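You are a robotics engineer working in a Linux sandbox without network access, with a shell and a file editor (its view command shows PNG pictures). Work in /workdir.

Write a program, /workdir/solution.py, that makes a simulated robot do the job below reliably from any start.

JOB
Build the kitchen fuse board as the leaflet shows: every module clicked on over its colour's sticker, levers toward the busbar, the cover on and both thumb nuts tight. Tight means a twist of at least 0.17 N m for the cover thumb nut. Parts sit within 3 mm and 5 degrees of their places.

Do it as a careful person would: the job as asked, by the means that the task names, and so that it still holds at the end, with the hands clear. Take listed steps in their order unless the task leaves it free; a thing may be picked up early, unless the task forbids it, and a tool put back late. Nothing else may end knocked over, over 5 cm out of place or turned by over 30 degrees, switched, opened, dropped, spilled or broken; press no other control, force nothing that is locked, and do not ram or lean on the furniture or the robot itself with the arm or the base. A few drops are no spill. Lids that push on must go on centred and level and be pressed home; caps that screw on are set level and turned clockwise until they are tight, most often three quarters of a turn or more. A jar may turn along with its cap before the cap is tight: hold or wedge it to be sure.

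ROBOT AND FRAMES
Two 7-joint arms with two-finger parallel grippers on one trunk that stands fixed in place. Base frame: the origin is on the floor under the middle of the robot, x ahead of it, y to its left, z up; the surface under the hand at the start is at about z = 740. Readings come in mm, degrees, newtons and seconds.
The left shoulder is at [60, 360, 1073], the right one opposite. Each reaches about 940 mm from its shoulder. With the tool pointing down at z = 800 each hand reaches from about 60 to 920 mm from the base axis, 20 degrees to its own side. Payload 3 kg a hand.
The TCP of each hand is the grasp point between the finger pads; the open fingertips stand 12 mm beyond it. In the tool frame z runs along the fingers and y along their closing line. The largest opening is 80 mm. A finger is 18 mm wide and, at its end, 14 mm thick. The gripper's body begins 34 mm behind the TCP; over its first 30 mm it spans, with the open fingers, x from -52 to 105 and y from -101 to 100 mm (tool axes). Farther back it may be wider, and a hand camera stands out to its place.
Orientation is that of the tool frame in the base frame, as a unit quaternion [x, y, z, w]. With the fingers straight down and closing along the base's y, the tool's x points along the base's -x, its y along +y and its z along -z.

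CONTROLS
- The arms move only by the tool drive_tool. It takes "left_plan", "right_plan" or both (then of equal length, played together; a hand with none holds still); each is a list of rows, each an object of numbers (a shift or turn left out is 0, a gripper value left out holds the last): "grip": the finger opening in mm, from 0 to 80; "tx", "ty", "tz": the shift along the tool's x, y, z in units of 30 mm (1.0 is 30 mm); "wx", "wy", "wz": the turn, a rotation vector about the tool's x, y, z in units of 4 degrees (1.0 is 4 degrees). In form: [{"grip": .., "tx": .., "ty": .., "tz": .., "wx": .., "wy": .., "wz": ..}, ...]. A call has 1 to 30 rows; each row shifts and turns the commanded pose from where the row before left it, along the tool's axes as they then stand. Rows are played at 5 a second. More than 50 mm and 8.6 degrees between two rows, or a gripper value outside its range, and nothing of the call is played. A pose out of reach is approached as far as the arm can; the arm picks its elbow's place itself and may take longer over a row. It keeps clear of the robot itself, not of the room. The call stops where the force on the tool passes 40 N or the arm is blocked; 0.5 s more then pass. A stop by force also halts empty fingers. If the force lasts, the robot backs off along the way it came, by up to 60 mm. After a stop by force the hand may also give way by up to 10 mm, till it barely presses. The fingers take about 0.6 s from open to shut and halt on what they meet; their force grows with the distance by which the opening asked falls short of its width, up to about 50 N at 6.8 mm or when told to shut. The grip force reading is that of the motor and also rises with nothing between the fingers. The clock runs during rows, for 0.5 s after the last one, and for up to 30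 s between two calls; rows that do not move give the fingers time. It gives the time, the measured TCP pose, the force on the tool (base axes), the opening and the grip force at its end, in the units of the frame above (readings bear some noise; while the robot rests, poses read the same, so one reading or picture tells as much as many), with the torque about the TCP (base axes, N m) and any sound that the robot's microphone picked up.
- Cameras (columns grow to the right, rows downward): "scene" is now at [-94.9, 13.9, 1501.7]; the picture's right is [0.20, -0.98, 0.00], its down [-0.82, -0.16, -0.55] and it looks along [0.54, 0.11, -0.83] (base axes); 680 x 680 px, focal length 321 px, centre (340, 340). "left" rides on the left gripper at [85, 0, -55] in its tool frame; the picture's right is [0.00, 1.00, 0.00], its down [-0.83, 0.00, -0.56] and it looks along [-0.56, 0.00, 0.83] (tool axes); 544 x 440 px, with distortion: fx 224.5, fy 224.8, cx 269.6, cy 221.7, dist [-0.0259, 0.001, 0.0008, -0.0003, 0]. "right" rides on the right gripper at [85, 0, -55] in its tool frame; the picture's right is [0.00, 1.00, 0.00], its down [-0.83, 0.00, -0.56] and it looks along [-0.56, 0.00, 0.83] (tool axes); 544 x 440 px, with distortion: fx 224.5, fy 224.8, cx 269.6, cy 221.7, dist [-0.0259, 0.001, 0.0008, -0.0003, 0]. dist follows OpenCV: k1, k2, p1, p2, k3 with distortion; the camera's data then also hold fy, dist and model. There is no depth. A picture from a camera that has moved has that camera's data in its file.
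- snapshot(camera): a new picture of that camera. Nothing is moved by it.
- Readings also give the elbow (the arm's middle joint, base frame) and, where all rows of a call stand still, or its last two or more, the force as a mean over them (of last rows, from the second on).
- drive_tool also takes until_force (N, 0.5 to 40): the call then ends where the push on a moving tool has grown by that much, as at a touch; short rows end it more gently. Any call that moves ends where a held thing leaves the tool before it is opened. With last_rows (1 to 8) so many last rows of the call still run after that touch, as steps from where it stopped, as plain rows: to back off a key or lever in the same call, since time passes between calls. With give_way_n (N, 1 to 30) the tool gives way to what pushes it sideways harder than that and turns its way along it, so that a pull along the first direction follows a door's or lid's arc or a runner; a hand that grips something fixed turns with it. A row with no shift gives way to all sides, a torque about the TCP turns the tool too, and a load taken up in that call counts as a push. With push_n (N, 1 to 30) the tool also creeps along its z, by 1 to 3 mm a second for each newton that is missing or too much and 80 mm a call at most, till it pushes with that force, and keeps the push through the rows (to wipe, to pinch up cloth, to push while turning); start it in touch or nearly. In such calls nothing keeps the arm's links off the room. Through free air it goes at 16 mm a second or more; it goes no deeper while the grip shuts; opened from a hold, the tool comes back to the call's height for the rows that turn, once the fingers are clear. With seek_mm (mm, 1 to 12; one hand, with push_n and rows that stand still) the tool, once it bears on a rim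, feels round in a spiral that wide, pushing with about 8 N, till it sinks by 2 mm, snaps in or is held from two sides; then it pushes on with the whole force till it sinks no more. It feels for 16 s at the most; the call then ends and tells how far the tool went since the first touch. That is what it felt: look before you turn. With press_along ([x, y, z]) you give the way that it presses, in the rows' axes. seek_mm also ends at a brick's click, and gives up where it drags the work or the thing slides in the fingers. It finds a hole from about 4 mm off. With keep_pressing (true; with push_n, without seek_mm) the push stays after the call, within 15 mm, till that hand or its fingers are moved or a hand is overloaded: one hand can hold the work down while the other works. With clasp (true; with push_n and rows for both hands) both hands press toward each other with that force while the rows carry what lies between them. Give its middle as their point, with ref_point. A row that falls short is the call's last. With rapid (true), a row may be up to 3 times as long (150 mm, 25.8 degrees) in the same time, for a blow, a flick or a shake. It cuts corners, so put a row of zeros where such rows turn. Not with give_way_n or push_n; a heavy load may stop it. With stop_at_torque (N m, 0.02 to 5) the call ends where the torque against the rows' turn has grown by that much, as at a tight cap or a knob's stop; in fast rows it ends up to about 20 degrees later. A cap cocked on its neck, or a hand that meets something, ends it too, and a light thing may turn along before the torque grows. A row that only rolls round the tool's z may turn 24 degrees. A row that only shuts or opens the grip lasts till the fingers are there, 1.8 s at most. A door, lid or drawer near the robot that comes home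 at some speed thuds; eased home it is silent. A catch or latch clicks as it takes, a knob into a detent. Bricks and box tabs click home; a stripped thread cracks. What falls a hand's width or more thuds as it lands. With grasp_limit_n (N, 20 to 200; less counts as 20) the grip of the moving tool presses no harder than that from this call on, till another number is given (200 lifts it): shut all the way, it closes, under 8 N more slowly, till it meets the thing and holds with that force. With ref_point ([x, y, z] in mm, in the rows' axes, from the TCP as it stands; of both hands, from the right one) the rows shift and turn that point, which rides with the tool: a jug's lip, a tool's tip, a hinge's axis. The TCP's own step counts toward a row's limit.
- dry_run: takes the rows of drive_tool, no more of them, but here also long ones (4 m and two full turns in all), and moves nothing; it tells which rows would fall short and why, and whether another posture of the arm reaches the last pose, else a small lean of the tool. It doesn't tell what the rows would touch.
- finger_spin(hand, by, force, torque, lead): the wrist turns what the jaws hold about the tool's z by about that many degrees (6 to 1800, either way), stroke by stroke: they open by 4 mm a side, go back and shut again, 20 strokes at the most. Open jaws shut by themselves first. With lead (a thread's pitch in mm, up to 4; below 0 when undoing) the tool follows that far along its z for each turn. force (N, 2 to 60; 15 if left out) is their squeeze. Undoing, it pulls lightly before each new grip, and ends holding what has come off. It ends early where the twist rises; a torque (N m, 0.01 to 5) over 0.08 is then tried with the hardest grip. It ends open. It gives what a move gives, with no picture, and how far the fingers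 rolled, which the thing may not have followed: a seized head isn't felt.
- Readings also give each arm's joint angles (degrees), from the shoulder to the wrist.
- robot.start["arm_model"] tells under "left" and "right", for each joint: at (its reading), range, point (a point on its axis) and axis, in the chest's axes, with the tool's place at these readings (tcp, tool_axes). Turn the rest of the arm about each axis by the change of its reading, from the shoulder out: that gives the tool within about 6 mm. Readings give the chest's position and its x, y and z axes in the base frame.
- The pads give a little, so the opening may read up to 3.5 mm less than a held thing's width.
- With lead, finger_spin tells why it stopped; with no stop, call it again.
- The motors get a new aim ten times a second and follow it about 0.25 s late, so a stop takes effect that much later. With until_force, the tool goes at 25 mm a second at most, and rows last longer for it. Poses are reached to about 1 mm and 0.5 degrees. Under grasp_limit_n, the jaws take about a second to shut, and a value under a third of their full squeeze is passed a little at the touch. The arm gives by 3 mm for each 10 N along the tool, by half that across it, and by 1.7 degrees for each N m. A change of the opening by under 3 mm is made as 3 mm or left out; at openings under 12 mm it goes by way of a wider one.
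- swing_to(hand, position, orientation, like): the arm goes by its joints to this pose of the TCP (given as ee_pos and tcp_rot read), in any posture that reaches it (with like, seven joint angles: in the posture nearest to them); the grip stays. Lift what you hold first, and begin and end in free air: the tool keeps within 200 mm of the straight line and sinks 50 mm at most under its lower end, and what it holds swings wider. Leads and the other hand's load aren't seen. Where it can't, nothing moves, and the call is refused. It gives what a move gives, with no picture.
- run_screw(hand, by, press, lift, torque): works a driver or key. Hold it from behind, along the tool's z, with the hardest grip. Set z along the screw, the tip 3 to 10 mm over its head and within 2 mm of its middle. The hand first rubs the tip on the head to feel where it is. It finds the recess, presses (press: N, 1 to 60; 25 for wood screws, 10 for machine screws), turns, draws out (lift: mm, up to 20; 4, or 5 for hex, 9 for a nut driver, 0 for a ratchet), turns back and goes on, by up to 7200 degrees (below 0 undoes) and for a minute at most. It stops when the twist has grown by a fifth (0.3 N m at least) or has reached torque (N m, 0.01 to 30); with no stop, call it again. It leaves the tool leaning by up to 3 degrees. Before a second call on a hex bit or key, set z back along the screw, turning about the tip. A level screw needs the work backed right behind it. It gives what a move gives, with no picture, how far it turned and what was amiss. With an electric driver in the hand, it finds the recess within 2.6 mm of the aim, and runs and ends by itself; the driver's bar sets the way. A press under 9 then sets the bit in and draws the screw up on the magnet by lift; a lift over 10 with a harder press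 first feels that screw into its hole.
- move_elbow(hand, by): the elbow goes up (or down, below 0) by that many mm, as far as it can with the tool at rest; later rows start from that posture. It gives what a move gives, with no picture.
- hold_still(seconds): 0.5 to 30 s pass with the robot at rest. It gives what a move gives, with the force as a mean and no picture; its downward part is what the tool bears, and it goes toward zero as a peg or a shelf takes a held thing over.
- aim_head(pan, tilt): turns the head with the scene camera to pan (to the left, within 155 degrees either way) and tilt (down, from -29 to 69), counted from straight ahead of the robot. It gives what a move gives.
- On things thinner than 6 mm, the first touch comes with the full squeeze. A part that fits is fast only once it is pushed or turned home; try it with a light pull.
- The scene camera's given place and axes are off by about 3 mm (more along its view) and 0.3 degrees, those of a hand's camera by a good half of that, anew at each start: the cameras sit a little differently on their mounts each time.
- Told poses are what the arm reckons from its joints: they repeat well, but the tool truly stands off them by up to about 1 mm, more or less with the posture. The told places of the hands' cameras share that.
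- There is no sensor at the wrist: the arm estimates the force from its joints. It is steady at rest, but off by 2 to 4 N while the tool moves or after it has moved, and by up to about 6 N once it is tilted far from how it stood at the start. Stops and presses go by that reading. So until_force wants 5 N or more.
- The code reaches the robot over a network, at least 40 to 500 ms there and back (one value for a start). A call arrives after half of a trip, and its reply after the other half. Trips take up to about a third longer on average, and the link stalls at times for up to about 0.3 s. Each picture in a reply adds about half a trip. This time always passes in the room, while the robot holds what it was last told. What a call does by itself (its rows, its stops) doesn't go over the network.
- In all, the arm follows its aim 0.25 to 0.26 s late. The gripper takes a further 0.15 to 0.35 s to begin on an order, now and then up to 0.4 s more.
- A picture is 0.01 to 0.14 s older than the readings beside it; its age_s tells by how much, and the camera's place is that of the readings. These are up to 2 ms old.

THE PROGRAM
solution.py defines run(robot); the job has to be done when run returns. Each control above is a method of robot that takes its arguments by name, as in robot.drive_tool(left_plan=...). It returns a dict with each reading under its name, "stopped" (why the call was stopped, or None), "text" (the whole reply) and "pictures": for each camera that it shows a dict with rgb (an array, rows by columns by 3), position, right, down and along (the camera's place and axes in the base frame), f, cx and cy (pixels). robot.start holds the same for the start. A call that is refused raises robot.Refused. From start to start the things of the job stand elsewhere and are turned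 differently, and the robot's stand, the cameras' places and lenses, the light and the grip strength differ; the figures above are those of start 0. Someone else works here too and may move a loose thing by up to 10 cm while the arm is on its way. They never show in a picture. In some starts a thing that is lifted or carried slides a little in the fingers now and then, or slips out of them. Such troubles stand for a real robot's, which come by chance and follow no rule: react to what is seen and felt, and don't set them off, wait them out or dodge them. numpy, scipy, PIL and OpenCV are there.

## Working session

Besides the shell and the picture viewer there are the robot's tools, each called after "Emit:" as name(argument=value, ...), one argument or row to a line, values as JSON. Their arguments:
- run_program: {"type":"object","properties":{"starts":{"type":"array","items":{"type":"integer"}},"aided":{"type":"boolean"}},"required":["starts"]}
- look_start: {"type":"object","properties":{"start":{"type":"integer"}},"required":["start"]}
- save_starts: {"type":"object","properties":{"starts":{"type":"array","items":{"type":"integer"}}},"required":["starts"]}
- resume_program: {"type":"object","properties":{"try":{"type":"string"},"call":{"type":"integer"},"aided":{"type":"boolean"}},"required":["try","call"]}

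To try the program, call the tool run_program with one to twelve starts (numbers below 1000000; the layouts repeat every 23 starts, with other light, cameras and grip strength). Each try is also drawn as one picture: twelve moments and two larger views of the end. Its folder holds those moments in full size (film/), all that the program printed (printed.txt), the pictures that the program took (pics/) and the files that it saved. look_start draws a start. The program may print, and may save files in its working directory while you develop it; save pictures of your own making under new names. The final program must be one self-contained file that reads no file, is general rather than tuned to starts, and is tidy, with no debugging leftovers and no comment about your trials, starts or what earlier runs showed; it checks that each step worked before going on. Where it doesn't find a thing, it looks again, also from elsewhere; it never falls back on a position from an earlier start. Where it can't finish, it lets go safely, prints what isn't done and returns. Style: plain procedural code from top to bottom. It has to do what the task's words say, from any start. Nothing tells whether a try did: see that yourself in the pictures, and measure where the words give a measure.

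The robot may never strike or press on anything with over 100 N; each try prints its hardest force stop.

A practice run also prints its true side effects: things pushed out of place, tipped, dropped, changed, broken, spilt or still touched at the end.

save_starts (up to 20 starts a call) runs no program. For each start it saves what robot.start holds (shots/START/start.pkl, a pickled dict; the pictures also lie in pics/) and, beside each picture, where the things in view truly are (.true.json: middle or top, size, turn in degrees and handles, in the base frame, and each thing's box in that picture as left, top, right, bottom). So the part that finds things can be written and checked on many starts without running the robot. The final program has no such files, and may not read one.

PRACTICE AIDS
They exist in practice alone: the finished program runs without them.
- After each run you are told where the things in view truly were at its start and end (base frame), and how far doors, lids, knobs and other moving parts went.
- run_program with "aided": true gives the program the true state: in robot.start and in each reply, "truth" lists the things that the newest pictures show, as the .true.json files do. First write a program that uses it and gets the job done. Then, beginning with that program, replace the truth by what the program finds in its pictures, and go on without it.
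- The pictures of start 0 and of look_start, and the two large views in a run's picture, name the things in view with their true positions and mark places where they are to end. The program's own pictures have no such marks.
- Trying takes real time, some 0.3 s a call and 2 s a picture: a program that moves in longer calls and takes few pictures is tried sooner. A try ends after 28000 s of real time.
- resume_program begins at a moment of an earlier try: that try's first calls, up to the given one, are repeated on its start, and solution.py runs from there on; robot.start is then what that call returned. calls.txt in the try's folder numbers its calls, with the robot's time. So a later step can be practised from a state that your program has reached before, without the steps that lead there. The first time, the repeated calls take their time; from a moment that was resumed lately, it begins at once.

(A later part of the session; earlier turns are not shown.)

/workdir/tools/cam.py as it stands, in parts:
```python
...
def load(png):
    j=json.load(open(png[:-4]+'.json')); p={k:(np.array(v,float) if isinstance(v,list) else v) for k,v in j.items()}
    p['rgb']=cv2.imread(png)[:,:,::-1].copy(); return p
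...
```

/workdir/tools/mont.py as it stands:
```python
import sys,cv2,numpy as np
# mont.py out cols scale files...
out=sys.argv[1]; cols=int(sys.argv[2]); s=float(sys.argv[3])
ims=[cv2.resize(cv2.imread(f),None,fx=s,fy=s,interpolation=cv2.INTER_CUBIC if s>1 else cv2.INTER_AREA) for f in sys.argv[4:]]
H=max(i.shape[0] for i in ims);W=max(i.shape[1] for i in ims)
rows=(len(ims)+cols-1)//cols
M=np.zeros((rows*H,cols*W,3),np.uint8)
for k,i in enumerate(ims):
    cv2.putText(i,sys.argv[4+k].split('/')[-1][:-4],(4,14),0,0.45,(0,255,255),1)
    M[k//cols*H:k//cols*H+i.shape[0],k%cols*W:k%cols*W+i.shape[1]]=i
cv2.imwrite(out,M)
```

```bash
cd /workdir && cat src/40_arm.py src/50_obstacles.py src/60_plan.py
```

```text
# ---------------------------------------------------------------- arm kinematics

def forward(hand, joints):
    """Tool poses, joint axes and joint places for an array of joint readings."""
    model = JOB['arms'][hand]
    pose = np.tile(JOB['chest'], (len(joints), 1, 1))
    axes, places = [], []
    for k in range(7):
        axis, point = np.array(model['axis'][k]), np.array(model['point'][k])
        axes.append(pose[:, :3, :3] @ axis)
        places.append(pose[:, :3, :3] @ point + pose[:, :3, 3])
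        step = np.tile(np.eye(4), (len(joints), 1, 1))
        turn = np.outer(joints[:, k] - model['at'][k], axis / np.linalg.norm(axis))
        step[:, :3, :3] = Rotation.from_rotvec(turn, degrees=True).as_matrix()
        step[:, :3, 3] = point - step[:, :3, :3] @ point
        pose = pose @ step
    tool = np.eye(4)
    tool[:3, :3], tool[:3, 3] = np.array(model['tool_axes']).T, model['tcp']
    return pose @ tool, np.stack(axes, 1), np.stack(places, 1)


def bearing(hand, tool):
    offset = tool[..., :2, 3] - [SHOULDER[0], SIDE[hand] * SHOULDER[1]]
    return np.degrees(np.arctan2(offset[..., 1], offset[..., 0]))


def inverse(hand, tools):
    """Elbow-up joint angles for an array of tool poses, and how easy each is (degrees to spare, below 0: out of reach)."""
    low, high = np.array(JOB['arms'][hand]['range']).T
    low, high = np.maximum(low, EASY_LOW), np.minimum(high, EASY_HIGH)
    azimuth, yaw = bearing(hand, tools), yaw_pitch(tools)[0]
    joints = np.tile([0.0, 25, 0, 105, 0, 50, 0], (len(tools), 1))
    joints[:, 0] = -SIDE[hand] * azimuth
    middle = (low[6] + high[6]) / 2
    joints[:, 6] = middle + wrap(SIDE[hand] * (yaw - azimuth) - middle)
    for _ in range(25):
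        pose, axes, places = forward(hand, joints)
        miss = np.c_[(tools[:, :3, 3] - pose[:, :3, 3]) / 300,
                     np.radians(rotation_vector(tools[:, :3, :3] @ np.swapaxes(pose[:, :3, :3], 1, 2)))]
        jacobian = np.concatenate([np.cross(axes, pose[:, None, :3, 3] - places) / 300, axes], 2)
        jacobian[:, 2] = 0
        normal = np.swapaxes(jacobian, 1, 2) @ jacobian + 0.002 * np.eye(6)
        step = np.degrees(jacobian @ np.linalg.solve(normal, miss[..., None]))[..., 0]
        joints = np.clip(joints + step * np.minimum(1, 20 / (abs(step).max(1, keepdims=True) + 1e-9)), low, high)
    spare = np.minimum(joints - low, high - joints).min(1)
    return joints, np.where(np.linalg.norm(miss, axis=1) < 0.005, spare, -1.0)


# ---------------------------------------------------------------- moving

def call(control, **arguments):
    JOB['reply'] = getattr(JOB['robot'], control)(**arguments)
    return JOB['reply']


def tool_now(hand):
    pose = frame(JOB['reply'][hand + '_ee_pos'])
    pose[:3, :3] = Rotation.from_quat(JOB['reply'][hand + '_tcp_rot']).as_matrix()
    return pose


def joints_now(hand):
    return np.array(JOB['reply'][hand + '_joint angles'])


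def opening(hand):
    return JOB['reply'][hand + '_opening']


def rows_through(poses):
    rows = []
    for here, there in zip(poses, poses[1:]):
        step = np.linalg.inv(here) @ there
        values = np.r_[step[:3, 3] / 30, rotation_vector(step) / 4]
        rows.append(dict(zip(('tx', 'ty', 'tz', 'wx', 'wy', 'wz'), map(float, values))))
    return rows


def line(start, end, step=45.0, roll=None):
    """Poses along a straight line; roll is the turn about the vertical, where it is not the shortest."""
    if roll is None:
        roll = wrap(yaw_pitch(end)[0] - yaw_pitch(start)[0])
    rest = rotation_vector(np.linalg.inv(flat(0, 0, 0, roll) @ start) @ end)
    shift = end[:3, 3] - start[:3, 3]
    count = int(max(1, np.ceil(np.linalg.norm(shift) / step), np.ceil(np.hypot(roll, np.linalg.norm(rest)) / 8.0)))
    poses = []
    for share in np.linspace(0, 1, count + 1):
        pose = flat(0, 0, 0, roll * share) @ start @ frame(turn=rest * share)
        pose[:3, 3] = start[:3, 3] + shift * share
        poses.append(pose)
    return poses


def drive(hand, poses, grip=None, **options):
    """Plays a path; True if it ran to its end."""
    rows = rows_through(poses)
    if grip is not None:
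        rows[0]['grip'] = float(grip)
    for first in range(0, len(rows), 30):
        reply = call('drive_tool', **{hand + '_plan': rows[first:first + 30]}, **options)
        if reply['stopped'] or 'out of reach' in reply['text']:
            return False
    return True


def move(hand, goal, step=45.0, **options):
    return drive(hand, line(tool_now(hand), goal, step), **options)


def set_grip(hand, width, **options):
    call('drive_tool', **{hand + '_plan': [{'grip': float(width)}]}, **options)


def swing(hand, goal):
    joints, _ = inverse(hand, goal[None])
    quaternion = Rotation.from_matrix(goal[:3, :3]).as_quat()
    try:
        reply = call('swing_to', hand=hand, position=goal[:3, 3].tolist(), orientation=quaternion.tolist(),
                     like=joints[0].tolist())
    except JOB['robot'].Refused:
        return False
    return not reply['stopped']


def roll_to(hand, start, start_joints, goal):
    """The turn about the vertical from start to goal that keeps the wrist within its range."""
    joints, _ = inverse(hand, goal[None])
    expected = SIDE[hand] * (joints[0, 6] - start_joints[6]) + bearing(hand, goal) - bearing(hand, start)
    return expected + wrap(yaw_pitch(goal)[0] - yaw_pitch(start)[0] - expected)

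# ---------------------------------------------------------------- what stands in the way

def footprint(thing, low, step):
    outline = (apply(thing['pose'], MODELS[thing['kind']]['edges'])[:, :2] - low) / step
    return cv2.convexHull(np.round(outline).astype(np.int32))


def top_of(thing):
    return apply(thing['pose'], MODELS[thing['kind']]['edges'])[:, 2].max() - JOB['table']


def strangers(views, things, over_table):
    """Top points of all else that stands on the table: what no view sees past, apart from the known things."""
    step, low = 2 * CELL, np.array(AREA[0])
    over_table = over_table[::2, ::2]
    floors = []
    for view in views:
        floor = np.where(memberships(view)[..., 0] > 110, 1, 0).astype(np.uint8)
        floor = np.where(cv2.erode(floor, np.ones((2, 2), np.uint8)) > 0, 255, 0).astype(np.uint8)
        for thing in sorted(things, key=top_of):
            pixels, depth = project(view, apply(thing['pose'], corners(grown(MODELS[thing['kind']]['boxes'], 2))))
            if depth.min() > 30:
                shape = np.zeros_like(floor)
                for box in pixels.reshape(-1, 8, 2):
                    cv2.fillConvexPoly(shape, cv2.convexHull(box.astype(np.int32)), int(255 - top_of(thing)))
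                floor = np.maximum(floor, shape)
        floors.append(floor * (open_pixels(view) > 0))
    heights = np.full(over_table.shape, TALLEST, np.float32)
    for height in range(TALLEST - 10, -1, -10):
        votes = sum((plane_picture(view, floor, low, heights.shape[::-1], step, height) >= max(255 - height, 150)).astype(int)
                    for view, floor in zip(views, floors))
        heights[votes >= 2] = height
    known = np.zeros(heights.shape, np.uint8)
    for thing in sorted(things, key=top_of):
        cv2.fillConvexPoly(known, footprint(thing, low, step), int(top_of(thing)) + 20)
    heights[(heights <= cv2.dilate(known, np.ones((9, 9), np.uint8))) | (cv2.erode(over_table, np.ones((5, 5), np.uint8)) == 0)] = 0
    heights = cv2.dilate(cv2.morphologyEx(heights, cv2.MORPH_OPEN, np.ones((3, 3), np.uint8)), np.ones((2, 2), np.uint8))
    rows, columns = np.nonzero(heights)
    return np.c_[low[0] + columns * step, low[1] + rows * step, JOB['table'] + heights[rows, columns]]


def top_points(thing):
    model = MODELS[thing['kind']]
    return apply(thing['pose'], np.concatenate([model['edges'], model['faces'][model['normals'] @ thing['pose'][2, :3] > 0.5]]))


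def others_than(thing):
    return [other for other in JOB['things'] if other['number'] != thing['number']]


def obstacles(things):
    """Points that stand for columns down to the table."""
    return np.concatenate([JOB['strangers'], *map(top_points, things)])


def clearance(pose, boxes, points, most=MARGINS[0]):
    """By how much the boxes, let down from above to that pose, miss the points."""
    extent = apply(pose, corners(grown(boxes, most)))
    low, high = extent.min(0), extent.max(0)
    points = points[(points[:, 2] > low[2]) & (points[:, 0] > low[0]) & (points[:, 0] < high[0])]
    local = apply(np.linalg.inv(pose), points[(points[:, 1] > low[1]) & (points[:, 1] < high[1])])
    for margin in MARGINS:
        if margin <= most:
            local = local[crosses(local, -pose[2, :3], grown(boxes, margin), 1000)]
            if not len(local):
                return margin
    return 0


def over_table(pose, boxes):
    return apply(pose, corners(boxes))[:, 2].min() - JOB['table']


def hand_clearance(tool, gap, points):
    body = clearance(tool, body_boxes(), points)
    return min(body, clearance(tool, finger_boxes(gap), points)) if body > 0.6 else 0


def arm_clearance(hand, joints, points):
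    """By how much wrist and forearm, as a chain of balls, miss the table and the points."""
    tool, axes, places = (part[0] for part in forward(hand, joints[None]))
    elbow, wrist = places[3], places[5]
    balls = [(tool[:3, 3] - 200 * tool[:3, 2], 58), (wrist + 70 * axes[5], 58), (wrist - 70 * axes[5], 58), (wrist, 62)]
    balls += [(wrist + share * (elbow - wrist), 85) for share in (0.3, 0.55, 0.8, 1.0)]
    least = np.inf
    for centre, radius in balls:
        near = points[points[:, 2] > centre[2] - radius - 30] - centre
        near[:, 2] = np.minimum(near[:, 2], 0)
        least = min(least, centre[2] - JOB['table'] - radius, np.linalg.norm(near, axis=1).min(initial=np.inf) - radius)
    return least


def free_spots(points, radius):
    """Open places on the table, the roomiest first."""
    low = np.array(AREA[0])
    free = JOB['over table'].copy()
    cells = np.round((points[:, :2] - low) / CELL).astype(int)
    cells = cells[((cells >= 0) & (cells < free.shape[::-1])).all(1)]
    inland = cv2.distanceTransform(np.pad(free, 1), cv2.DIST_L2, 5)[1:-1, 1:-1] * CELL
    free[:] = 1
    free[cells[:, 1], cells[:, 0]] = 0
    room = np.minimum(cv2.distanceTransform(free, cv2.DIST_L2, 5) * CELL, 130) * (inland > radius + 25)
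    rows, columns = np.indices(room.shape)
    x, y = low[0] + columns * CELL, low[1] + rows * CELL
    worth = np.where((room > radius + 12) & (x < 820), room - 0.15 * np.hypot(x - 480, y) + 100, 0)
    spots = []
    while len(spots) < 12 and worth.max() > 0:
        best = np.unravel_index(worth.argmax(), worth.shape)
        spots.append((x[best], y[best], room[best]))
        worth[np.hypot(x - x[best], y - y[best]) < 60] = 0
    return spots

# ---------------------------------------------------------------- choosing hands and grasps
# A grasp is the tool's pose in the frame of the thing. A site is a block with the axis across which the fingers close.

def sites(kind):
    if kind.endswith('module'):
        half = MODELS[kind]['boxes'][0, 1, 0]
        return [(block(half, 22.5, (48, 66)), 1), (block(half, 22.5, (20, 66)), 0), (block(half, (-3, 17), (6, 66)), 2)]
    if kind.endswith(' bar'):
        return [(block(4, 24, (22, 31)), 1), (block(7, 27, (0, 22)), 1), (block(7, 12, (0, 22)), 0)]
    return {'end stop': [(block(4.5, 24, (6, 38)), 1), (block(4.5, 12, (6, 38)), 0)],
            'grommet': [(block(4.7, 15, (0, 23)), 0), (block(4.7, 15, (0, 23)), 1)],
            'busbar': [(block(about(-9.15, 2.5), (-3.75, 12.5), (18, 27)), 1), (block(10, 3.75, (0, 27)), 2)],
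            'nut': [(block(12, 3, (3, 16)), 0), (block(3, 12, (3, 16)), 1)],
            'cover': [(block(9, (23, 80), (24, 28)), 1), (block(9, (-80, -23), (24, 28)), 1)]}[kind]


def own_grasps(kind, turn):
    """For a thing resting that way: groups of like grasps that miss the table and the thing itself, the best first."""
    cache = MODELS[kind].setdefault('grasps', {})
    if turn not in cache:
        pose = raised(resting(kind, turn), JOB['table'])
        own, cache[turn] = top_points({'kind': kind, 'pose': pose}), []
        pad = np.stack(np.meshgrid(np.arange(-8.0, 9, 2), [0], np.arange(-4.5, 11, 2)), -1).reshape(-1, 3)
        for number, ((box, _), axis) in enumerate(sites(kind)):
            if abs(pose[2, axis]) > 0.5:
                continue
            site, width = np.sort(apply(pose, box), 0), box[1, axis] - box[0, axis]
            heading = np.degrees(np.arctan2(-pose[0, axis], pose[1, axis]))
            for yaw in (heading, heading + 180):
                for pitch in (0, 15, -15, 30, -30) if turn in UPRIGHT else (0, 25, -25, -30, -35, 50, 55):
                    group = []
                    for offset in (0, 2, -2, 4, -4, 6, -6, 8, -8, 10, -10):
                        for rise in (-8, -4.5, -1.5, 1.5, 3.5, 5.5, 8):
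                            at = np.append(site.mean(0)[:2] + offset * flat(0, 0, 0, yaw)[:2, 0], site[1, 2] + rise)
                            tool = hand_pose(at, yaw, pitch)
                            touch = apply(tool, pad)
                            area = 4.0 * ((touch > site[0]) & (touch < site[1])).all(1).sum()
                            if area >= 28 and over_table(tool, finger_boxes(0)) > 2.3 and over_table(tool, body_boxes()) > 3:
                                worth = 10 * min(1, area / 130) ** 0.5 - 0.2 * abs(offset) - 0.05 * abs(rise) - 0.05 * abs(pitch)
                                group.append((worth - number, tool))
                    group = [{'worth': worth, 'grasp': np.linalg.inv(pose) @ tool, 'width': width, 'site': number}
                             for worth, tool in sorted(group, key=lambda entry: -entry[0])
                             if clearance(tool, np.concatenate([finger_boxes(width + 5), body_boxes()]), own, 0.6)]
                    if group:
                        cache[turn].append(group)
    return cache[turn]


def turn_of(thing):
    """The way of resting that is nearest to the thing's pose."""
    return max(UPRIGHT + SIDES + ENDS + TOP, key=lambda turn: frame(turn=turn)[2, :3] @ thing['pose'][2, :3])


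def reach(hand, tools, points):
    """For each tool pose the degrees that the arm has to spare there and just above; below 0 where it cannot go."""
    joints, spare = inverse(hand, np.concatenate([tools, raised(tools, 90)]))
    spare = spare.reshape(2, -1).min(0)
    return np.array([s if s > 2 and arm_clearance(hand, q, points) > 4 else -1 for q, s in zip(joints, spare)])


def opening_for(tool, width, points):
    """The finger opening that leaves most room on both sides of the fingers, and that room."""
    best = 0, 0
    for slack in (7, 4.5, 3):
        room = min(slack, hand_clearance(tool, width + 2 * slack, points))
        best = max(best, (room, width + 2 * slack))
        if room == slack:
            break
    return best


def seat_room(kind, seat, hold, points):
    """The clearance of the hand where it lets go of the thing in the case."""
    tool = raised(JOB['case']['pose'] @ seat, LET_GO.get(kind, 0)) @ hold['grasp']
    if abs(tool[2, 1]) > 0.3 or abs(yaw_pitch(tool)[1]) > 38:
        return 0
    return hand_clearance(tool, hold['width'] + RELEASE, points)


def best_of(group, rate):
    """The grasp of a group with the highest worth once rate (0 to 6, or None) is added."""
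    best = None
    for hold in group[:30]:
        if best and hold['worth'] + 6 <= best['worth']:
            break
        rated = rate(hold)
        if rated and (not best or rated['worth'] > best['worth']):
            best = rated
    return best


def takeable(thing, hold, points):
    room, gap = opening_for(thing['pose'] @ hold['grasp'], hold['width'], points)
    return dict(hold, gap=gap, worth=hold['worth'] + 0.6 * min(room, 5)) if room >= 1.5 else None


def with_hands(thing, holds, points):
    """The holds once for each hand that reaches both the thing and the hold's goal, if it has one."""
    options = []
    for hand in SIDE if holds else ():
        spare = reach(hand, np.array([thing['pose'] @ hold['grasp'] for hold in holds]), points)
        if 'goal' in holds[0]:
            spare = np.minimum(spare, reach(hand, np.array([hold['goal'] @ hold['grasp'] for hold in holds]), points))
        options += [dict(hold, hand=hand, worth=hold['worth'] + 0.15 * min(s, 25) + 0.5 * (hand == JOB['hand']))
                    for hold, s in zip(holds, spare) if s > 0]
    return sorted(options, key=lambda option: -option['worth'])


def direct_plan(thing, seats, points):
    """One grasp that takes the thing and puts it into the case."""
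    if turn_of(thing) not in UPRIGHT:
        return None
    holds = []
    for seat in seats:
        def rate(hold):
            room = seat_room(thing['kind'], seat, hold, points)
            hold = room and takeable(thing, hold, points)
            return hold and dict(hold, seat=seat, goal=JOB['case']['pose'] @ seat, worth=hold['worth'] + 1.2 * min(room, 2.5))
        holds += [best_of(group, rate) for group in own_grasps(thing['kind'], UPRIGHT[0]) if group[0]['site'] < FINAL_SITES.get(thing['kind'], 1)]
    options = with_hands(thing, [hold for hold in holds if hold], points)
    return options[0] if options else None


def set_downs(thing, turns, points):
    """Ways to take the thing and stand it on an open place, turned one of those ways; the best first."""
    kind, goals = thing['kind'], []
    spots = free_spots(points, MODELS[kind]['radius'] * (0.7 if kind == 'cover' else 1))
    for turn in turns:
        rest = raised(resting(kind, turn), JOB['table'])

        def rate(hold):
            tool = rest @ hold['grasp']
            spare = min(over_table(tool, finger_boxes(0)) + 2, over_table(tool, body_boxes()))
            if abs(tool[2, 1]) < 0.1 and spare > 3.5 and -46 < yaw_pitch(tool)[1] < 61:
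                hold = takeable(thing, hold, points)
                return hold and dict(hold, worth=hold['worth'] + 0.3 * min(spare, 10))
            return None
        holds = [best_of(group, rate) for group in own_grasps(kind, turn_of(thing))]
        for hold in with_hands(thing, [hold for hold in holds if hold], points)[:5]:
            places = [(flat(x, y, 0, yaw) @ rest, room) for x, y, room in spots for yaw in range(0, 360, 30)]
            if places:
                spare = inverse(hold['hand'], np.array([place for place, _ in places]) @ hold['grasp'])[1]
                goals += [dict(hold, goal=place, worth=hold['worth'] + 0.15 * min(s, 30) + 0.04 * room)
                          for (place, room), s in zip(places, spare) if s > 5]
    for option in sorted(goals, key=lambda goal: -goal['worth'])[:400]:
        tool = option['goal'] @ option['grasp']
        if (hand_clearance(tool, option['gap'], points) >= 7 and reach(option['hand'], tool[None], points)[0] > 0
                and clearance(option['goal'], MODELS[kind]['boxes'], points) >= 12):
            yield option


def plan(thing, seats, moves):
    """The first of so many moves that bring the thing into the case, or None."""
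    points = obstacles(others_than(thing))
    if moves == 1:
        return direct_plan(thing, seats, points)
    turns = UPRIGHT if moves == 2 else [turn for turn in SIDES + ENDS if turn == turn_of(thing) or turn_of(thing) not in SIDES]
    for _, option in zip(range(10), set_downs(thing, turns, points)):
        if plan(dict(thing, pose=option['goal']), seats, moves - 1):
            return option
    return None


def steps():
    """The leaflet's order: each kind with the poses, in the case, that it may take there."""
    order = [('grommet', x, 78.5, 7, 90) for x in (-52, 0, 52)]
    order += [('busbar', *BUSBAR, 3, 0), ('neutral bar', *SOCKETS['neutral bar'], 3, 90), ('earth bar', *SOCKETS['earth bar'], 3, 90)]
    order += [(colour + ' module', x, 0, 6, 0) for colour, x, _ in RAIL]
    order += [('end stop', x, 0, 6, 0) for x in (-104, 104)] + [('cover', 0, 0, 30, 0)] + [('nut', x, y, 58, 0) for x, y in STUDS]
    return [(kind, [flat(x, y, z, yaw + turn) for turn in (range(0, 360, 45) if kind == 'nut' else (0, 180) if kind in TWO_WAY else (0,))])
            for kind, x, y, z, yaw in order]
```

```bash
cd /workdir && cat exp/dev.py exp/e7.py tools/env.py tools/tplan.py
```

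```text
import json
np.set_printoptions(precision=1, suppress=True, linewidth=200)
ARMS=json.loads('{"left": {"at": [4.27, -29.44, 4.08, 151.14, 2.36, 58.45, 6.6], "range": [[-164.0, 164.0], [-99.0, 99.0], [-164.0, 164.0], [6.0, 174.0], [-164.0, 164.0], [-33.0, 179.0], [-209.0, 119.0]], "point": [[60.0, 360.0, 0.0], [60.0, 360.0, 0.0], [-94.9, 371.6, 275.2], [-23.9, 360.4, 315.6], [343.2, 314.6, 183.7], [343.2, 314.6, 183.7], [430.3, 304.6, 76.4]], "axis": [[0.0, 0.0, -1.0], [0.0744, 0.9972, 0.0], [0.4902, -0.0366, -0.8708], [0.136, 0.9901, 0.035], [-0.8448, 0.0974, 0.5261], [0.1146, 0.9934, 0.0], [0.0033, -0.0004, 1.0]], "slides": [false, false, false, false, false, false, false], "tcp": [430.0, 304.6, -23.6], "tool_axes": [[-1.0, -0.0003, 0.0033], [-0.0003, 1.0, 0.0004], [-0.0033, 0.0004, -1.0]]}, "right": {"at": [19.9, 2.87, 4.69, 119.92, -0.37, 57.15, 24.85], "range": [[-164.0, 164.0], [-99.0, 99.0], [-164.0, 164.0], [6.0, 174.0], [-164.0, 164.0], [-33.0, 179.0], [-209.0, 119.0]], "point": [[60.0, -360.0, 0.0], [60.0, -360.0, 0.0], [74.9, -354.6, 315.6], [149.8, -320.3, 311.5], [483.8, -166.8, 172.9], [483.8, -166.8, 172.9], [563.8, -130.0, 66.0]], "axis": [[0.0, 0.0, 1.0], [-0.3404, 0.9403, 0.0], [0.0471, 0.0171, 0.9987], [-0.4161, 0.9093, 0.0041], [0.7636, 0.3519, -0.5414], [-0.4193, 0.9079, -0.0013], [0.0016, -0.0007, -1.0]], "slides": [false, false, false, false, false, false, false], "tcp": [564.0, -130.1, -34.0], "tool_axes": [[-1.0, 0.0011, -0.0016], [0.0011, 1.0, -0.0007], [0.0016, -0.0007, -1.0]]}}')
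def dbegin(robot):
    JOB.update(robot=robot, reply=robot.start, arms=robot.start.get('arm_model',ARMS))
    c=frame(robot.start['chest position']); c[:3,:3]=np.array(robot.start['chest axes']).T; JOB['chest']=c
def rep(tag,h='left'):
    r=JOB['reply']; ex=[l[:130] for l in r['text'].split('\n') if l and not any(l.startswith(k) for k in('left_','right_','chest','head','t:','left joints','right joints','stops so far'))]
    print('##',tag,'t',r['t'],r[h+'_ee_pos'],'F',r[h+'_contact_force'],'op',r[h+'_opening'],ex)
def keep(name,c='left'):
    pic=JOB['robot'].snapshot(camera=c)['pictures'][c]
    cv2.imwrite(name+'.png',pic['rgb'][:,:,::-1])
    json.dump({k:(v.tolist() if hasattr(v,'tolist') else v) for k,v in pic.items() if k!='rgb'},open(name+'.json','w'))
    return pic
def go(goal,h='left',step=45,grip=None,**kw):
    now=tool_now(h); return drive(h,line(now,goal,step,roll_to(h,now,joints_now(h),goal)),grip,**kw)
def fine(goal,h='left'):
    for i in range(3):
        go(goal,h)
        if np.linalg.norm(tool_now(h)[:3,3]-goal[:3,3])<.25: break
    print('fine',i,tool_now(h)[:3,3]-goal[:3,3],rotation_vector(np.linalg.inv(goal)@tool_now(h)))
def up(z=870,h='left'):
    p=tool_now(h); p[2,3]=z; go(p,h)
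def press(f,n=5,h='left',**kw):
    call('drive_tool',**{h+'_plan':[{}]*n},push_n=f,**kw); rep('push %d'%f,h)
T=740.2
CASE=flat(550.93,127.0,T,176.72)
def both(goals):
    paths={h:line(tool_now(h),g,45,roll_to(h,tool_now(h),joints_now(h),g)) for h,g in goals.items()}
    rows={h:rows_through(p) for h,p in paths.items()}; n=max(map(len,rows.values()))+1
    for h in rows: rows[h]+=[{}]*(n-len(rows[h]))
    for i in range(0,n,30):
        r=call('drive_tool',**{h+'_plan':rows[h][i:i+30] for h in rows})
        if r['stopped'] or 'reach' in r['text']: rep('both')
def run(robot):
    dbegin(robot); import pickle; views=[]
    both({h:raised(tool_now(h),max(0,1060-tool_now(h)[2,3])) for h in SIDE})
    for x,yaw,y in ((330,0,300),(330,0,100),(500,0,100),(500,0,300),(620,180,300),(620,180,100),(800,180,100),(800,180,300)):
        both({'left':hand_pose((x,y,1050),yaw,34 if x>400 else 20),'right':hand_pose((x,y-400,1050),yaw,34 if x>400 else 20)})
        for h in SIDE:
            p=robot.snapshot(camera=h)['pictures'][h]; p['hand']=h; p['tcp']=JOB['reply'][h+'_ee_pos']; p['gap']=opening(h); views.append(p)
    pickle.dump(views,open('survey.pkl','wb'))
import glob,pickle,json,time,sys
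exec(''.join(open(f).read() for f in sorted(glob.glob('/workdir/src/*.py'))))
np.set_printoptions(precision=2, suppress=True, linewidth=200)
build_models()
JOB['mount error']={h:np.eye(4) for h in SIDE}
def tile(ims,cols):
    H=max(i.shape[0] for i in ims);W=max(i.shape[1] for i in ims)
    M=np.zeros(((len(ims)+cols-1)//cols*H,cols*W,3),np.uint8)
    for k,i in enumerate(ims): M[k//cols*H:k//cols*H+i.shape[0],k%cols*W:k%cols*W+i.shape[1]]=i
    return M
def save(f,im): cv2.imwrite(f,np.ascontiguousarray(im[:,:,::-1]))
def draw(view,things,others=(),size=None,scale=2,gamma=.7,pad=10):
    U=[]
    for t in things:
        P=apply(t['pose'],MODELS[t['kind']]['edges']); U.append(project(view,P[in_sight(view,P,[*things,*others])])[0])
    uv=np.concatenate(U) if U else np.zeros((0,2))
    if size and len(uv): lo=uv.min(0)-pad; hi=uv.max(0)+pad; s=size/(hi-lo).max()
    else: lo=np.zeros(2); hi=np.array([544,390.]); s=size/544 if size else scale
    im=cv2.warpAffine((255*(view['image']/255)**gamma).astype(np.uint8),np.array([[s,0,-s*lo[0]],[0,s,-s*lo[1]]]),tuple(((hi-lo)*s).astype(int)),flags=cv2.INTER_CUBIC)
    for k,u in enumerate(U):
        for q in (u-lo)*s: cv2.circle(im,(int(q[0]*16),int(q[1]*16)),10,((255,0,0),(0,255,255),(255,0,255))[k%3],-1,cv2.LINE_AA,4)
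    return im
def survey_views(folder):
    P=pickle.load(open(folder+'/survey.pkl','rb'))
    JOB['mount error']={h:np.eye(4) for h in SIDE}
    mk=lambda p:make_view(p,p['hand'],p['tcp'],p['gap'])
    C={h:np.array([calibrate(mk(p)) for p in P if p['hand']==h]) for h in SIDE}
    JOB['mount error']={h:frame(np.median(C[h],0)) for h in SIDE}
    return [mk(p) for p in P],C
def truth(s):
    T={}
    for c in ['scene','left','right']:
        for t in json.load(open(f'/workdir/shots/{s%23}/pics/000_{c}.true.json'))['things']: T[(t['name'],tuple(t['centre']))]=t
    return list(T.values())
KIND={'fuse board case':'case','fuse board cover':'cover','cable entry grommet':'grommet','yellow busbar':'busbar','red isolator':'red module','yellow safety trip':'yellow module','black hob breaker':'dark module','purple oven breaker':'purple module','blue worktop breaker':'blue module','orange washer breaker':'orange module','pink fridge breaker':'pink module','green lighting breaker':'green module','blanking module':'white module','rail end stop':'end stop'}
def true_things(s,V):
    out=[]
    for t in truth(s):
        k=KIND.get(t['name'])
        if not k: continue
        m=MODELS[k]['middle']; c=[]
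        for tilt in ((90,-90) if t['tilt']>45 else (0,)):
          for dy in ((0,90,180,270) if tilt else (0,)):
            th=dict(kind=k,pose=flat(*t['centre'][:2],740.3+(m[2] if not tilt else t['size'][0]/2),t['yaw']+dy)@frame(turn=(0,tilt,0))@frame(-m))
            c.append(fit(th,V,np.array([3,3,.5,.1,.1,3.])))
        out.append(max(c,key=lambda r:r['sharpness']))
    return out
JOB['table']=740.3; JOB['tints']={}
PAL=np.array([[60,110,50],[255,255,255],[128,128,128],[0,130,130],[255,0,0],[255,220,0],[255,128,0],[255,130,200],[140,0,200],[0,90,255],[0,255,0]])
def paint(m): return (PAL[m.argmax(-1)]*(m.max(-1,keepdims=True)/255)).astype(np.uint8)
WANT=[('case',1),('cover',1),('busbar',1),('earth bar',1),('neutral bar',1)]+[(c+' module',1) for c in ('red','yellow','purple','blue','orange','pink','green','dark','white')]+[('end stop',2),('nut',2),('grommet',3)]
def against(s,t):
    c=[(np.linalg.norm(centre_of(t)[:2]-u['centre'][:2]),u) for u in truth(s) if KIND.get(u['name'])==t['kind']]
    if not c: return 'n/a'
    d,u=min(c,key=lambda a:a[0]); yaw=np.degrees(np.arctan2(t['pose'][1,0],t['pose'][0,0]))
    return 'err %.1f'%d+(' yaw %.1f'%wrap(yaw-u['yaw']) if u['tilt']<45 else ' lying' if abs(t['pose'][2,2])<.5 else ' NOT LYING')
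_d=pickle.load(open('/workdir/shots/0/start.pkl','rb')); JOB['arms']=_d['arm_model']; JOB['chest']=frame(_d['chest position']); JOB['hand']='left'
def scene_of(f):
    s=int(f.split('start')[1]); c=f'/workdir/view/scene{s}.pkl'
    import os
    if not os.path.exists(c):
        V,C=survey_views(f)
        for h in SIDE: balance(h,V)
        vol=colour_volume(V,*AREA); out=table_outline(vol)
        found=search(vol,V,[k for k,n in WANT for _ in range(n)],[],out)
        for i,t in enumerate(found): t['number']=i
        pickle.dump({'things':found,'over table':out,'strangers':strangers(V,found,out)},open(c,'wb'))
    JOB.update(pickle.load(open(c,'rb'))); JOB['case']=[t for t in JOB['things'] if t['kind']=='case'][0]
def map_picture(extra=()):
    im=np.zeros((*JOB['over table'].shape,3),np.uint8); im[JOB['over table']>0]=(0,60,0)
    for P,col in ((JOB['strangers'],(1,.3,.3)),(np.concatenate([top_points(t) for t in JOB['things']]),(1,1,3))):
        P=P[np.argsort(P[:,2])]; c=np.round((P[:,:2]-AREA[0])/CELL).astype(int); ok=((c>=0)&(c<np.array(im.shape[1::-1])-1)).all(1)
        for dx in (0,1):
            for dy in (0,1): im[c[ok,1]+dy*(col[2]<1),c[ok,0]+dx*(col[2]<1)]=np.clip((50+(P[ok,2:]-740)*.7)*col,0,255)
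    for x,y in extra: cv2.circle(im,(int((x-AREA[0][0])/CELL),int((y-AREA[0][1])/CELL)),3,(255,255,0),-1)
    return im[::-1].copy()
exec(open('/workdir/tools/env.py').read())
ims=[]
for f in sys.argv[2:]:
    scene_of(f); ims.append(map_picture([s[:2] for s in free_spots(obstacles(JOB['things']),50)])); print(f); T0=time.time()
    for kind,seats in steps():
        out=[]; t0=time.time()
        th=[t for t in JOB['things'] if t['kind']==kind and 'seat' not in t][0]
        for k in range(4):
            o=next((o for o in (plan(th,seats,m) for m in (1,2,3)) if o),None)
            if not o: out.append('NO PLAN'); break
            JOB['hand']=o['hand']; a=yaw_pitch(th['pose']@o['grasp']); b=yaw_pitch(o['goal']@o['grasp'])
            out.append('%s s%d %s y%d p%d>y%d p%d g%d w%.0f'%(o['hand'][0],o['site'],o['grasp'][:3,3].round(0).astype(int),*np.round(a),*np.round(b),o['gap']-o['width'],o['worth'])+('' if 'seat' in o else ' @%d,%d'%tuple(o['goal'][:2,3])))
            th['pose']=o['goal']
            if 'seat' in o: break
        th['seat']=seats[0]; th['pose']=JOB['case']['pose']@seats[0]
        if sys.argv[1]=='v' or len(out)>2 or 'NO PLAN' in out: print(' %-13s %.1fs'%(kind,time.time()-t0),' | '.join(out))
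    print('total',round(time.time()-T0))
save('view/a.png',tile(ims,4))
```

View /workdir/start0/pics/000_scene.png

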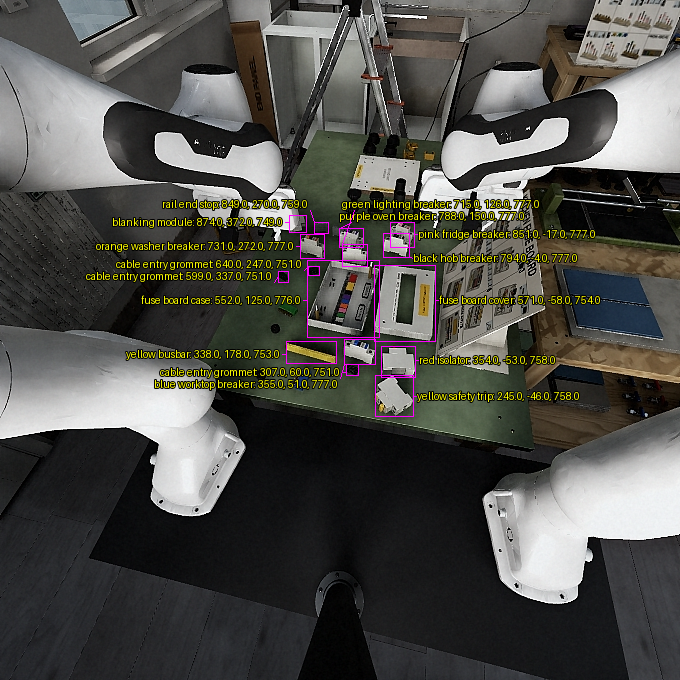

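```bash
cd /workdir && ls runs runs/010_start33 runs/007_start0 view && cat runs/007_start0/printed.txt | cut -c1-250 | head -60; cat exp/e5.py; python - <<'E'
import json
d=json.load(open('shots/0/pics/000_scene.true.json'))
print(d.keys())
for t in d['things']: print({k:v for k,v in t.items() if k!='box'})
E
```

```text
runs:
003_start0
004_start0
005_start0
006_start0
007_start0
008_start0
009_start0
010_start23
010_start30
010_start33
010_start37

runs/007_start0:
ba.json
ba.png
bb.json
bb.png
bc.json
bc.png
bd.json
bd.png
be.json
be.png
calls.txt
film
film.png
ga.json
ga.png
gb.json
gb.png
gc.json
gc.png
gd.json
gd.png
ge.json
ge.png
ma.json
ma.png
mb.json
mb.png
mc.json
mc.png
md.json
md.png
me.json
me.png
pics
printed.txt
solution.py

runs/010_start33:
calls.txt
film
film.png
pics
printed.txt
solution.py
survey.pkl

view:
a.png
b.png
case.pkl
found23.pkl
found30.pkl
found33.pkl
found37.pkl
l0.png
l1.png
l2.png
l3.png
l4.png
l5.png
l6.png
l7.png
l8.png
s1.png
s11.png
s14.png
s21.png
s4.png
s7.png
scene33.pkl
true.pkl
fine 2 [-0.4 -0.3  0. ] [ 0.1 -0.1 -0.3]
## shut t 12.6 [596.4, 338.3, 765.3] F [-1.4, 0.5, -0.1] op 0.0 []
fine 2 [ 0.1 -0.6 -0.2] [ 0.1 -0.2  0. ]
## down; goal z 772.2 t 23.9 [546.7, 48.8, 768.6] F [-0.8, 0.8, -0.2] op 0.0 []
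## push 10 t 25.6 [547.4, 49.6, 761.5] F [-2.8, 3.6, 10.9] op 0.0 []
## push 20 t 27.2 [547.4, 49.6, 761.5] F [-6.2, 5.8, 20.1] op 0.0 []
## push 30 t 28.8 [547.4, 49.6, 761.5] F [-9.6, 8.1, 29.3] op 0.0 []
## open t 30.7 [547.3, 49.7, 761.5] F [-0.5, 0.5, -0.3] op 18.0 []
fine 2 [ 0.   0.2 -0.4] [ 0.2 -0.4 -0.1]
## shut t 40.6 [333.3, 180.5, 767.6] F [-0.9, 1.1, 4.0] op 14.5 []
fine 2 [-0.6 -0.6 -0.3] [ 0.1 -0.1 -0.2]
## down; goal z 771.2 t 50.9 [545.2, 178.8, 774.5] F [0.1, -2.4, -2.0] op 14.5 ["stopped in row 8 (left hand): the force on the tool changed by as much as was asked; the commanded pose now lies on the row's line"]
## push 10 t 52.7 [545.1, 178.7, 774.1] F [-3.4, -2.9, 7.9] op 14.5 []
## push 20 t 54.3 [545.9, 177.4, 770.8] F [-4.8, -4.0, 16.5] op 14.5 []
## push 30 t 55.9 [546.0, 177.0, 770.4] F [-9.4, -3.9, 28.8] op 14.5 []
## pull t 56.8 [545.9, 177.0, 770.4] F [0.0, -0.7, -1.1] op 14.5 ['stopped in row 2 (left hand): the force on the tool passed its limit at 40 N (the readings are from after the stop); the commanded']
## open t 58.4 [546.0, 177.2, 770.6] F [-0.2, 0.5, -0.9] op 15.8 []
fine 2 [-0.7 -0.1 -0.3] [-0.3  0.1 -0. ]
## shut t 67.8 [352.6, 51.1, 801.8] F [-0.9, 0.1, -0.2] op 44.5 []
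fine 2 [-0.9  0.4 -0.5] [ 0.3 -0.1 -0.3]
## down; goal z 808.2 t 76.2 [533.1, 127.7, 821.6] F [-0.8, 1.1, 0.3] op 44.5 ["stopped in row 7 (left hand): the force on the tool changed by as much as was asked; the commanded pose now lies on the row's line"]
## push 10 t 77.9 [533.3, 127.4, 821.6] F [-2.9, 1.8, 9.1] op 44.5 []
## push 15 t 79.5 [533.8, 126.9, 821.5] F [-4.1, 2.1, 13.6] op 44.5 []
## push 20 t 81.1 [534.1, 126.8, 821.5] F [-3.7, 1.9, 19.1] op 44.5 []
## push 25 t 82.7 [534.6, 126.7, 821.5] F [-6.0, 2.2, 24.6] op 44.5 []
## push 30 t 84.3 [535.1, 126.3, 821.4] F [-4.9, 1.8, 29.3] op 44.5 []
## pull t 85.3 [534.8, 127.1, 821.3] F [-0.2, -0.3, 2.0] op 44.5 ["stopped in row 2 (left hand): the force on the tool changed by as much as was asked; the commanded pose now lies on the row's line"]
## open t 86.5 [533.0, 128.0, 821.4] F [-0.5, 0.2, 0.2] op 55.5 []
def take(part,grasp,width,name):
    g=part@grasp; up(); p=g.copy(); p[2,3]=870; go(p,grip=width); go(raised(g,20)); fine(g); keep(name+'a')
    set_grip('left',0); rep('shut'); up(); keep(name+'b')
def bring(seat,grasp,above,name):
    g=CASE@seat@grasp; p=g.copy(); p[2,3]=870; go(p); go(raised(g,above+10)); fine(raised(g,above)); keep(name+'c')
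    go(raised(g,-4),step=3,until_force=8); rep('down; goal z %.1f'%g[2,3]); keep(name+'d')
def run(robot):
    dbegin(robot)
    swing('right',hand_pose((250,-450,1150),0))
    G=hand_pose((0,0,25),180)
    take(flat(596.8,338.7,T,62.65),G,25,'g')
    bring(flat(0,78.5,7),G,26,'g')
    for f in (10,20,30): press(f)
    set_grip('left',18); rep('open'); up(); keep('ge')
    G=hand_pose((0,0,28),180)
    take(flat(333.1,180.55,T,-96.4),G,35,'b')
    bring(flat(9.3,-53,3),G,18,'b')
    for f in (10,20,30): press(f)
    go(raised(tool_now('left'),6),step=1,until_force=6); rep('pull')
    set_grip('left',16); rep('open'); up(); keep('be')
    G=hand_pose((0,0,62),180)
    take(flat(353.42,51.58,T,168.85),G,62,'m')
    bring(flat(18,0,6),G,28,'m')
    for f in (10,15,20,25,30): press(f)
    go(raised(tool_now('left'),6),step=1,until_force=6); rep('pull')
    set_grip('left',55); rep('open'); up(900); keep('me')
dict_keys(['time_s', 'things'])
{'name': 'fuse board case', 'centre': [552.0, 125.0, 776.0], 'size': [250.0, 160.0, 72.0], 'yaw': 177.0, 'tilt': 0, 'foot_top_z': [740.0, 812.0]}
{'name': 'cable entry grommet', 'centre': [640.0, 247.0, 751.0], 'size': [30.0, 12.0, 23.0], 'yaw': 120.0, 'tilt': 0, 'foot_top_z': [740.0, 763.0]}
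{'name': 'cable entry grommet', 'centre': [599.0, 337.0, 751.0], 'size': [30.0, 12.0, 23.0], 'yaw': 61.0, 'tilt': 0, 'foot_top_z': [740.0, 763.0]}
{'name': 'cable entry grommet', 'centre': [307.0, 60.0, 751.0], 'size': [30.0, 12.0, 23.0], 'yaw': 79.0, 'tilt': 0, 'foot_top_z': [740.0, 763.0]}
{'name': 'yellow busbar', 'centre': [338.0, 178.0, 753.0], 'size': [140.0, 16.0, 27.0], 'yaw': -97.0, 'tilt': 0, 'foot_top_z': [740.0, 767.0]}
{'name': 'fuse board cover', 'centre': [571.0, -58.0, 754.0], 'size': [250.0, 160.0, 28.0], 'yaw': -180.0, 'tilt': 0, 'foot_top_z': [740.0, 768.0]}
{'name': 'red isolator', 'centre': [354.0, -53.0, 758.0], 'size': [35.0, 80.0, 74.0], 'yaw': -171.0, 'tilt': 90, 'foot_top_z': [740.0, 775.0]}
{'name': 'yellow safety trip', 'centre': [245.0, -46.0, 758.0], 'size': [35.0, 80.0, 74.0], 'yaw': -46.0, 'tilt': 90, 'foot_top_z': [740.0, 775.0]}
{'name': 'black hob breaker', 'centre': [794.0, -4.0, 777.0], 'size': [17.0, 80.0, 74.0], 'yaw': 169.0, 'tilt': 0, 'foot_top_z': [740.0, 814.0]}
{'name': 'purple oven breaker', 'centre': [788.0, 150.0, 777.0], 'size': [17.0, 80.0, 74.0], 'yaw': 166.0, 'tilt': 0, 'foot_top_z': [740.0, 814.0]}
{'name': 'blue worktop breaker', 'centre': [355.0, 51.0, 777.0], 'size': [17.0, 80.0, 74.0], 'yaw': 169.0, 'tilt': 0, 'foot_top_z': [740.0, 814.0]}
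{'name': 'orange washer breaker', 'centre': [731.0, 272.0, 777.0], 'size': [17.0, 80.0, 74.0], 'yaw': 168.0, 'tilt': 0, 'foot_top_z': [740.0, 814.0]}
{'name': 'pink fridge breaker', 'centre': [851.0, -17.0, 777.0], 'size': [17.0, 80.0, 74.0], 'yaw': 161.0, 'tilt': 0, 'foot_top_z': [740.0, 814.0]}
{'name': 'green lighting breaker', 'centre': [715.0, 126.0, 777.0], 'size': [17.0, 80.0, 74.0], 'yaw': -180.0, 'tilt': 0, 'foot_top_z': [740.0, 814.0]}
{'name': 'blanking module', 'centre': [874.0, 372.0, 749.0], 'size': [17.0, 80.0, 66.0], 'yaw': 116.0, 'tilt': 90, 'foot_top_z': [740.0, 757.0]}
{'name': 'rail end stop', 'centre': [849.0, 270.0, 759.0], 'size': [9.0, 48.0, 38.0], 'yaw': -165.0, 'tilt': 0, 'foot_top_z': [740.0, 778.0]}
```

```bash
cd /workdir && python tools/mont.py view/a.png 3 1.2 runs/007_start0/{ba,bc,be,ma,mc,me}.png && ls runs/004_start0 runs/005_start0 | head -80
```

```text
runs/004_start0:
blue0.json
blue0.png
blue1.json
blue1.png
blue2.json
blue2.png
blue3.json
blue3.png
bus0.json
bus0.png
bus1.json
bus1.png
bus2.json
bus2.png
bus3.json
bus3.png
bus4.json
bus4.png
c00.json
c00.png
c01.json
c01.png
c02.json
c02.png
c03.json
c03.png
c04.json
c04.png
c05.json
c05.png
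c06.json
c06.png
c07.json
c07.png
c08.json
c08.png
c09.json
c09.png
c10.json
c10.png
c11.json
c11.png
c12.json
c12.png
c13.json
c13.png
c14.json
c14.png
c15.json
c15.png
c16.json
c16.png
c17.json
c17.png
c18.json
c18.png
c19.json
c19.png
c20.json
c20.png
c21.json
c21.png
c22.json
c22.png
c23.json
c23.png
c24.json
c24.png
c25.json
c25.png
c26.json
c26.png
calls.txt
earth0.json
earth0.png
earth1.json
earth1.png
earth2.json
earth2.png
```

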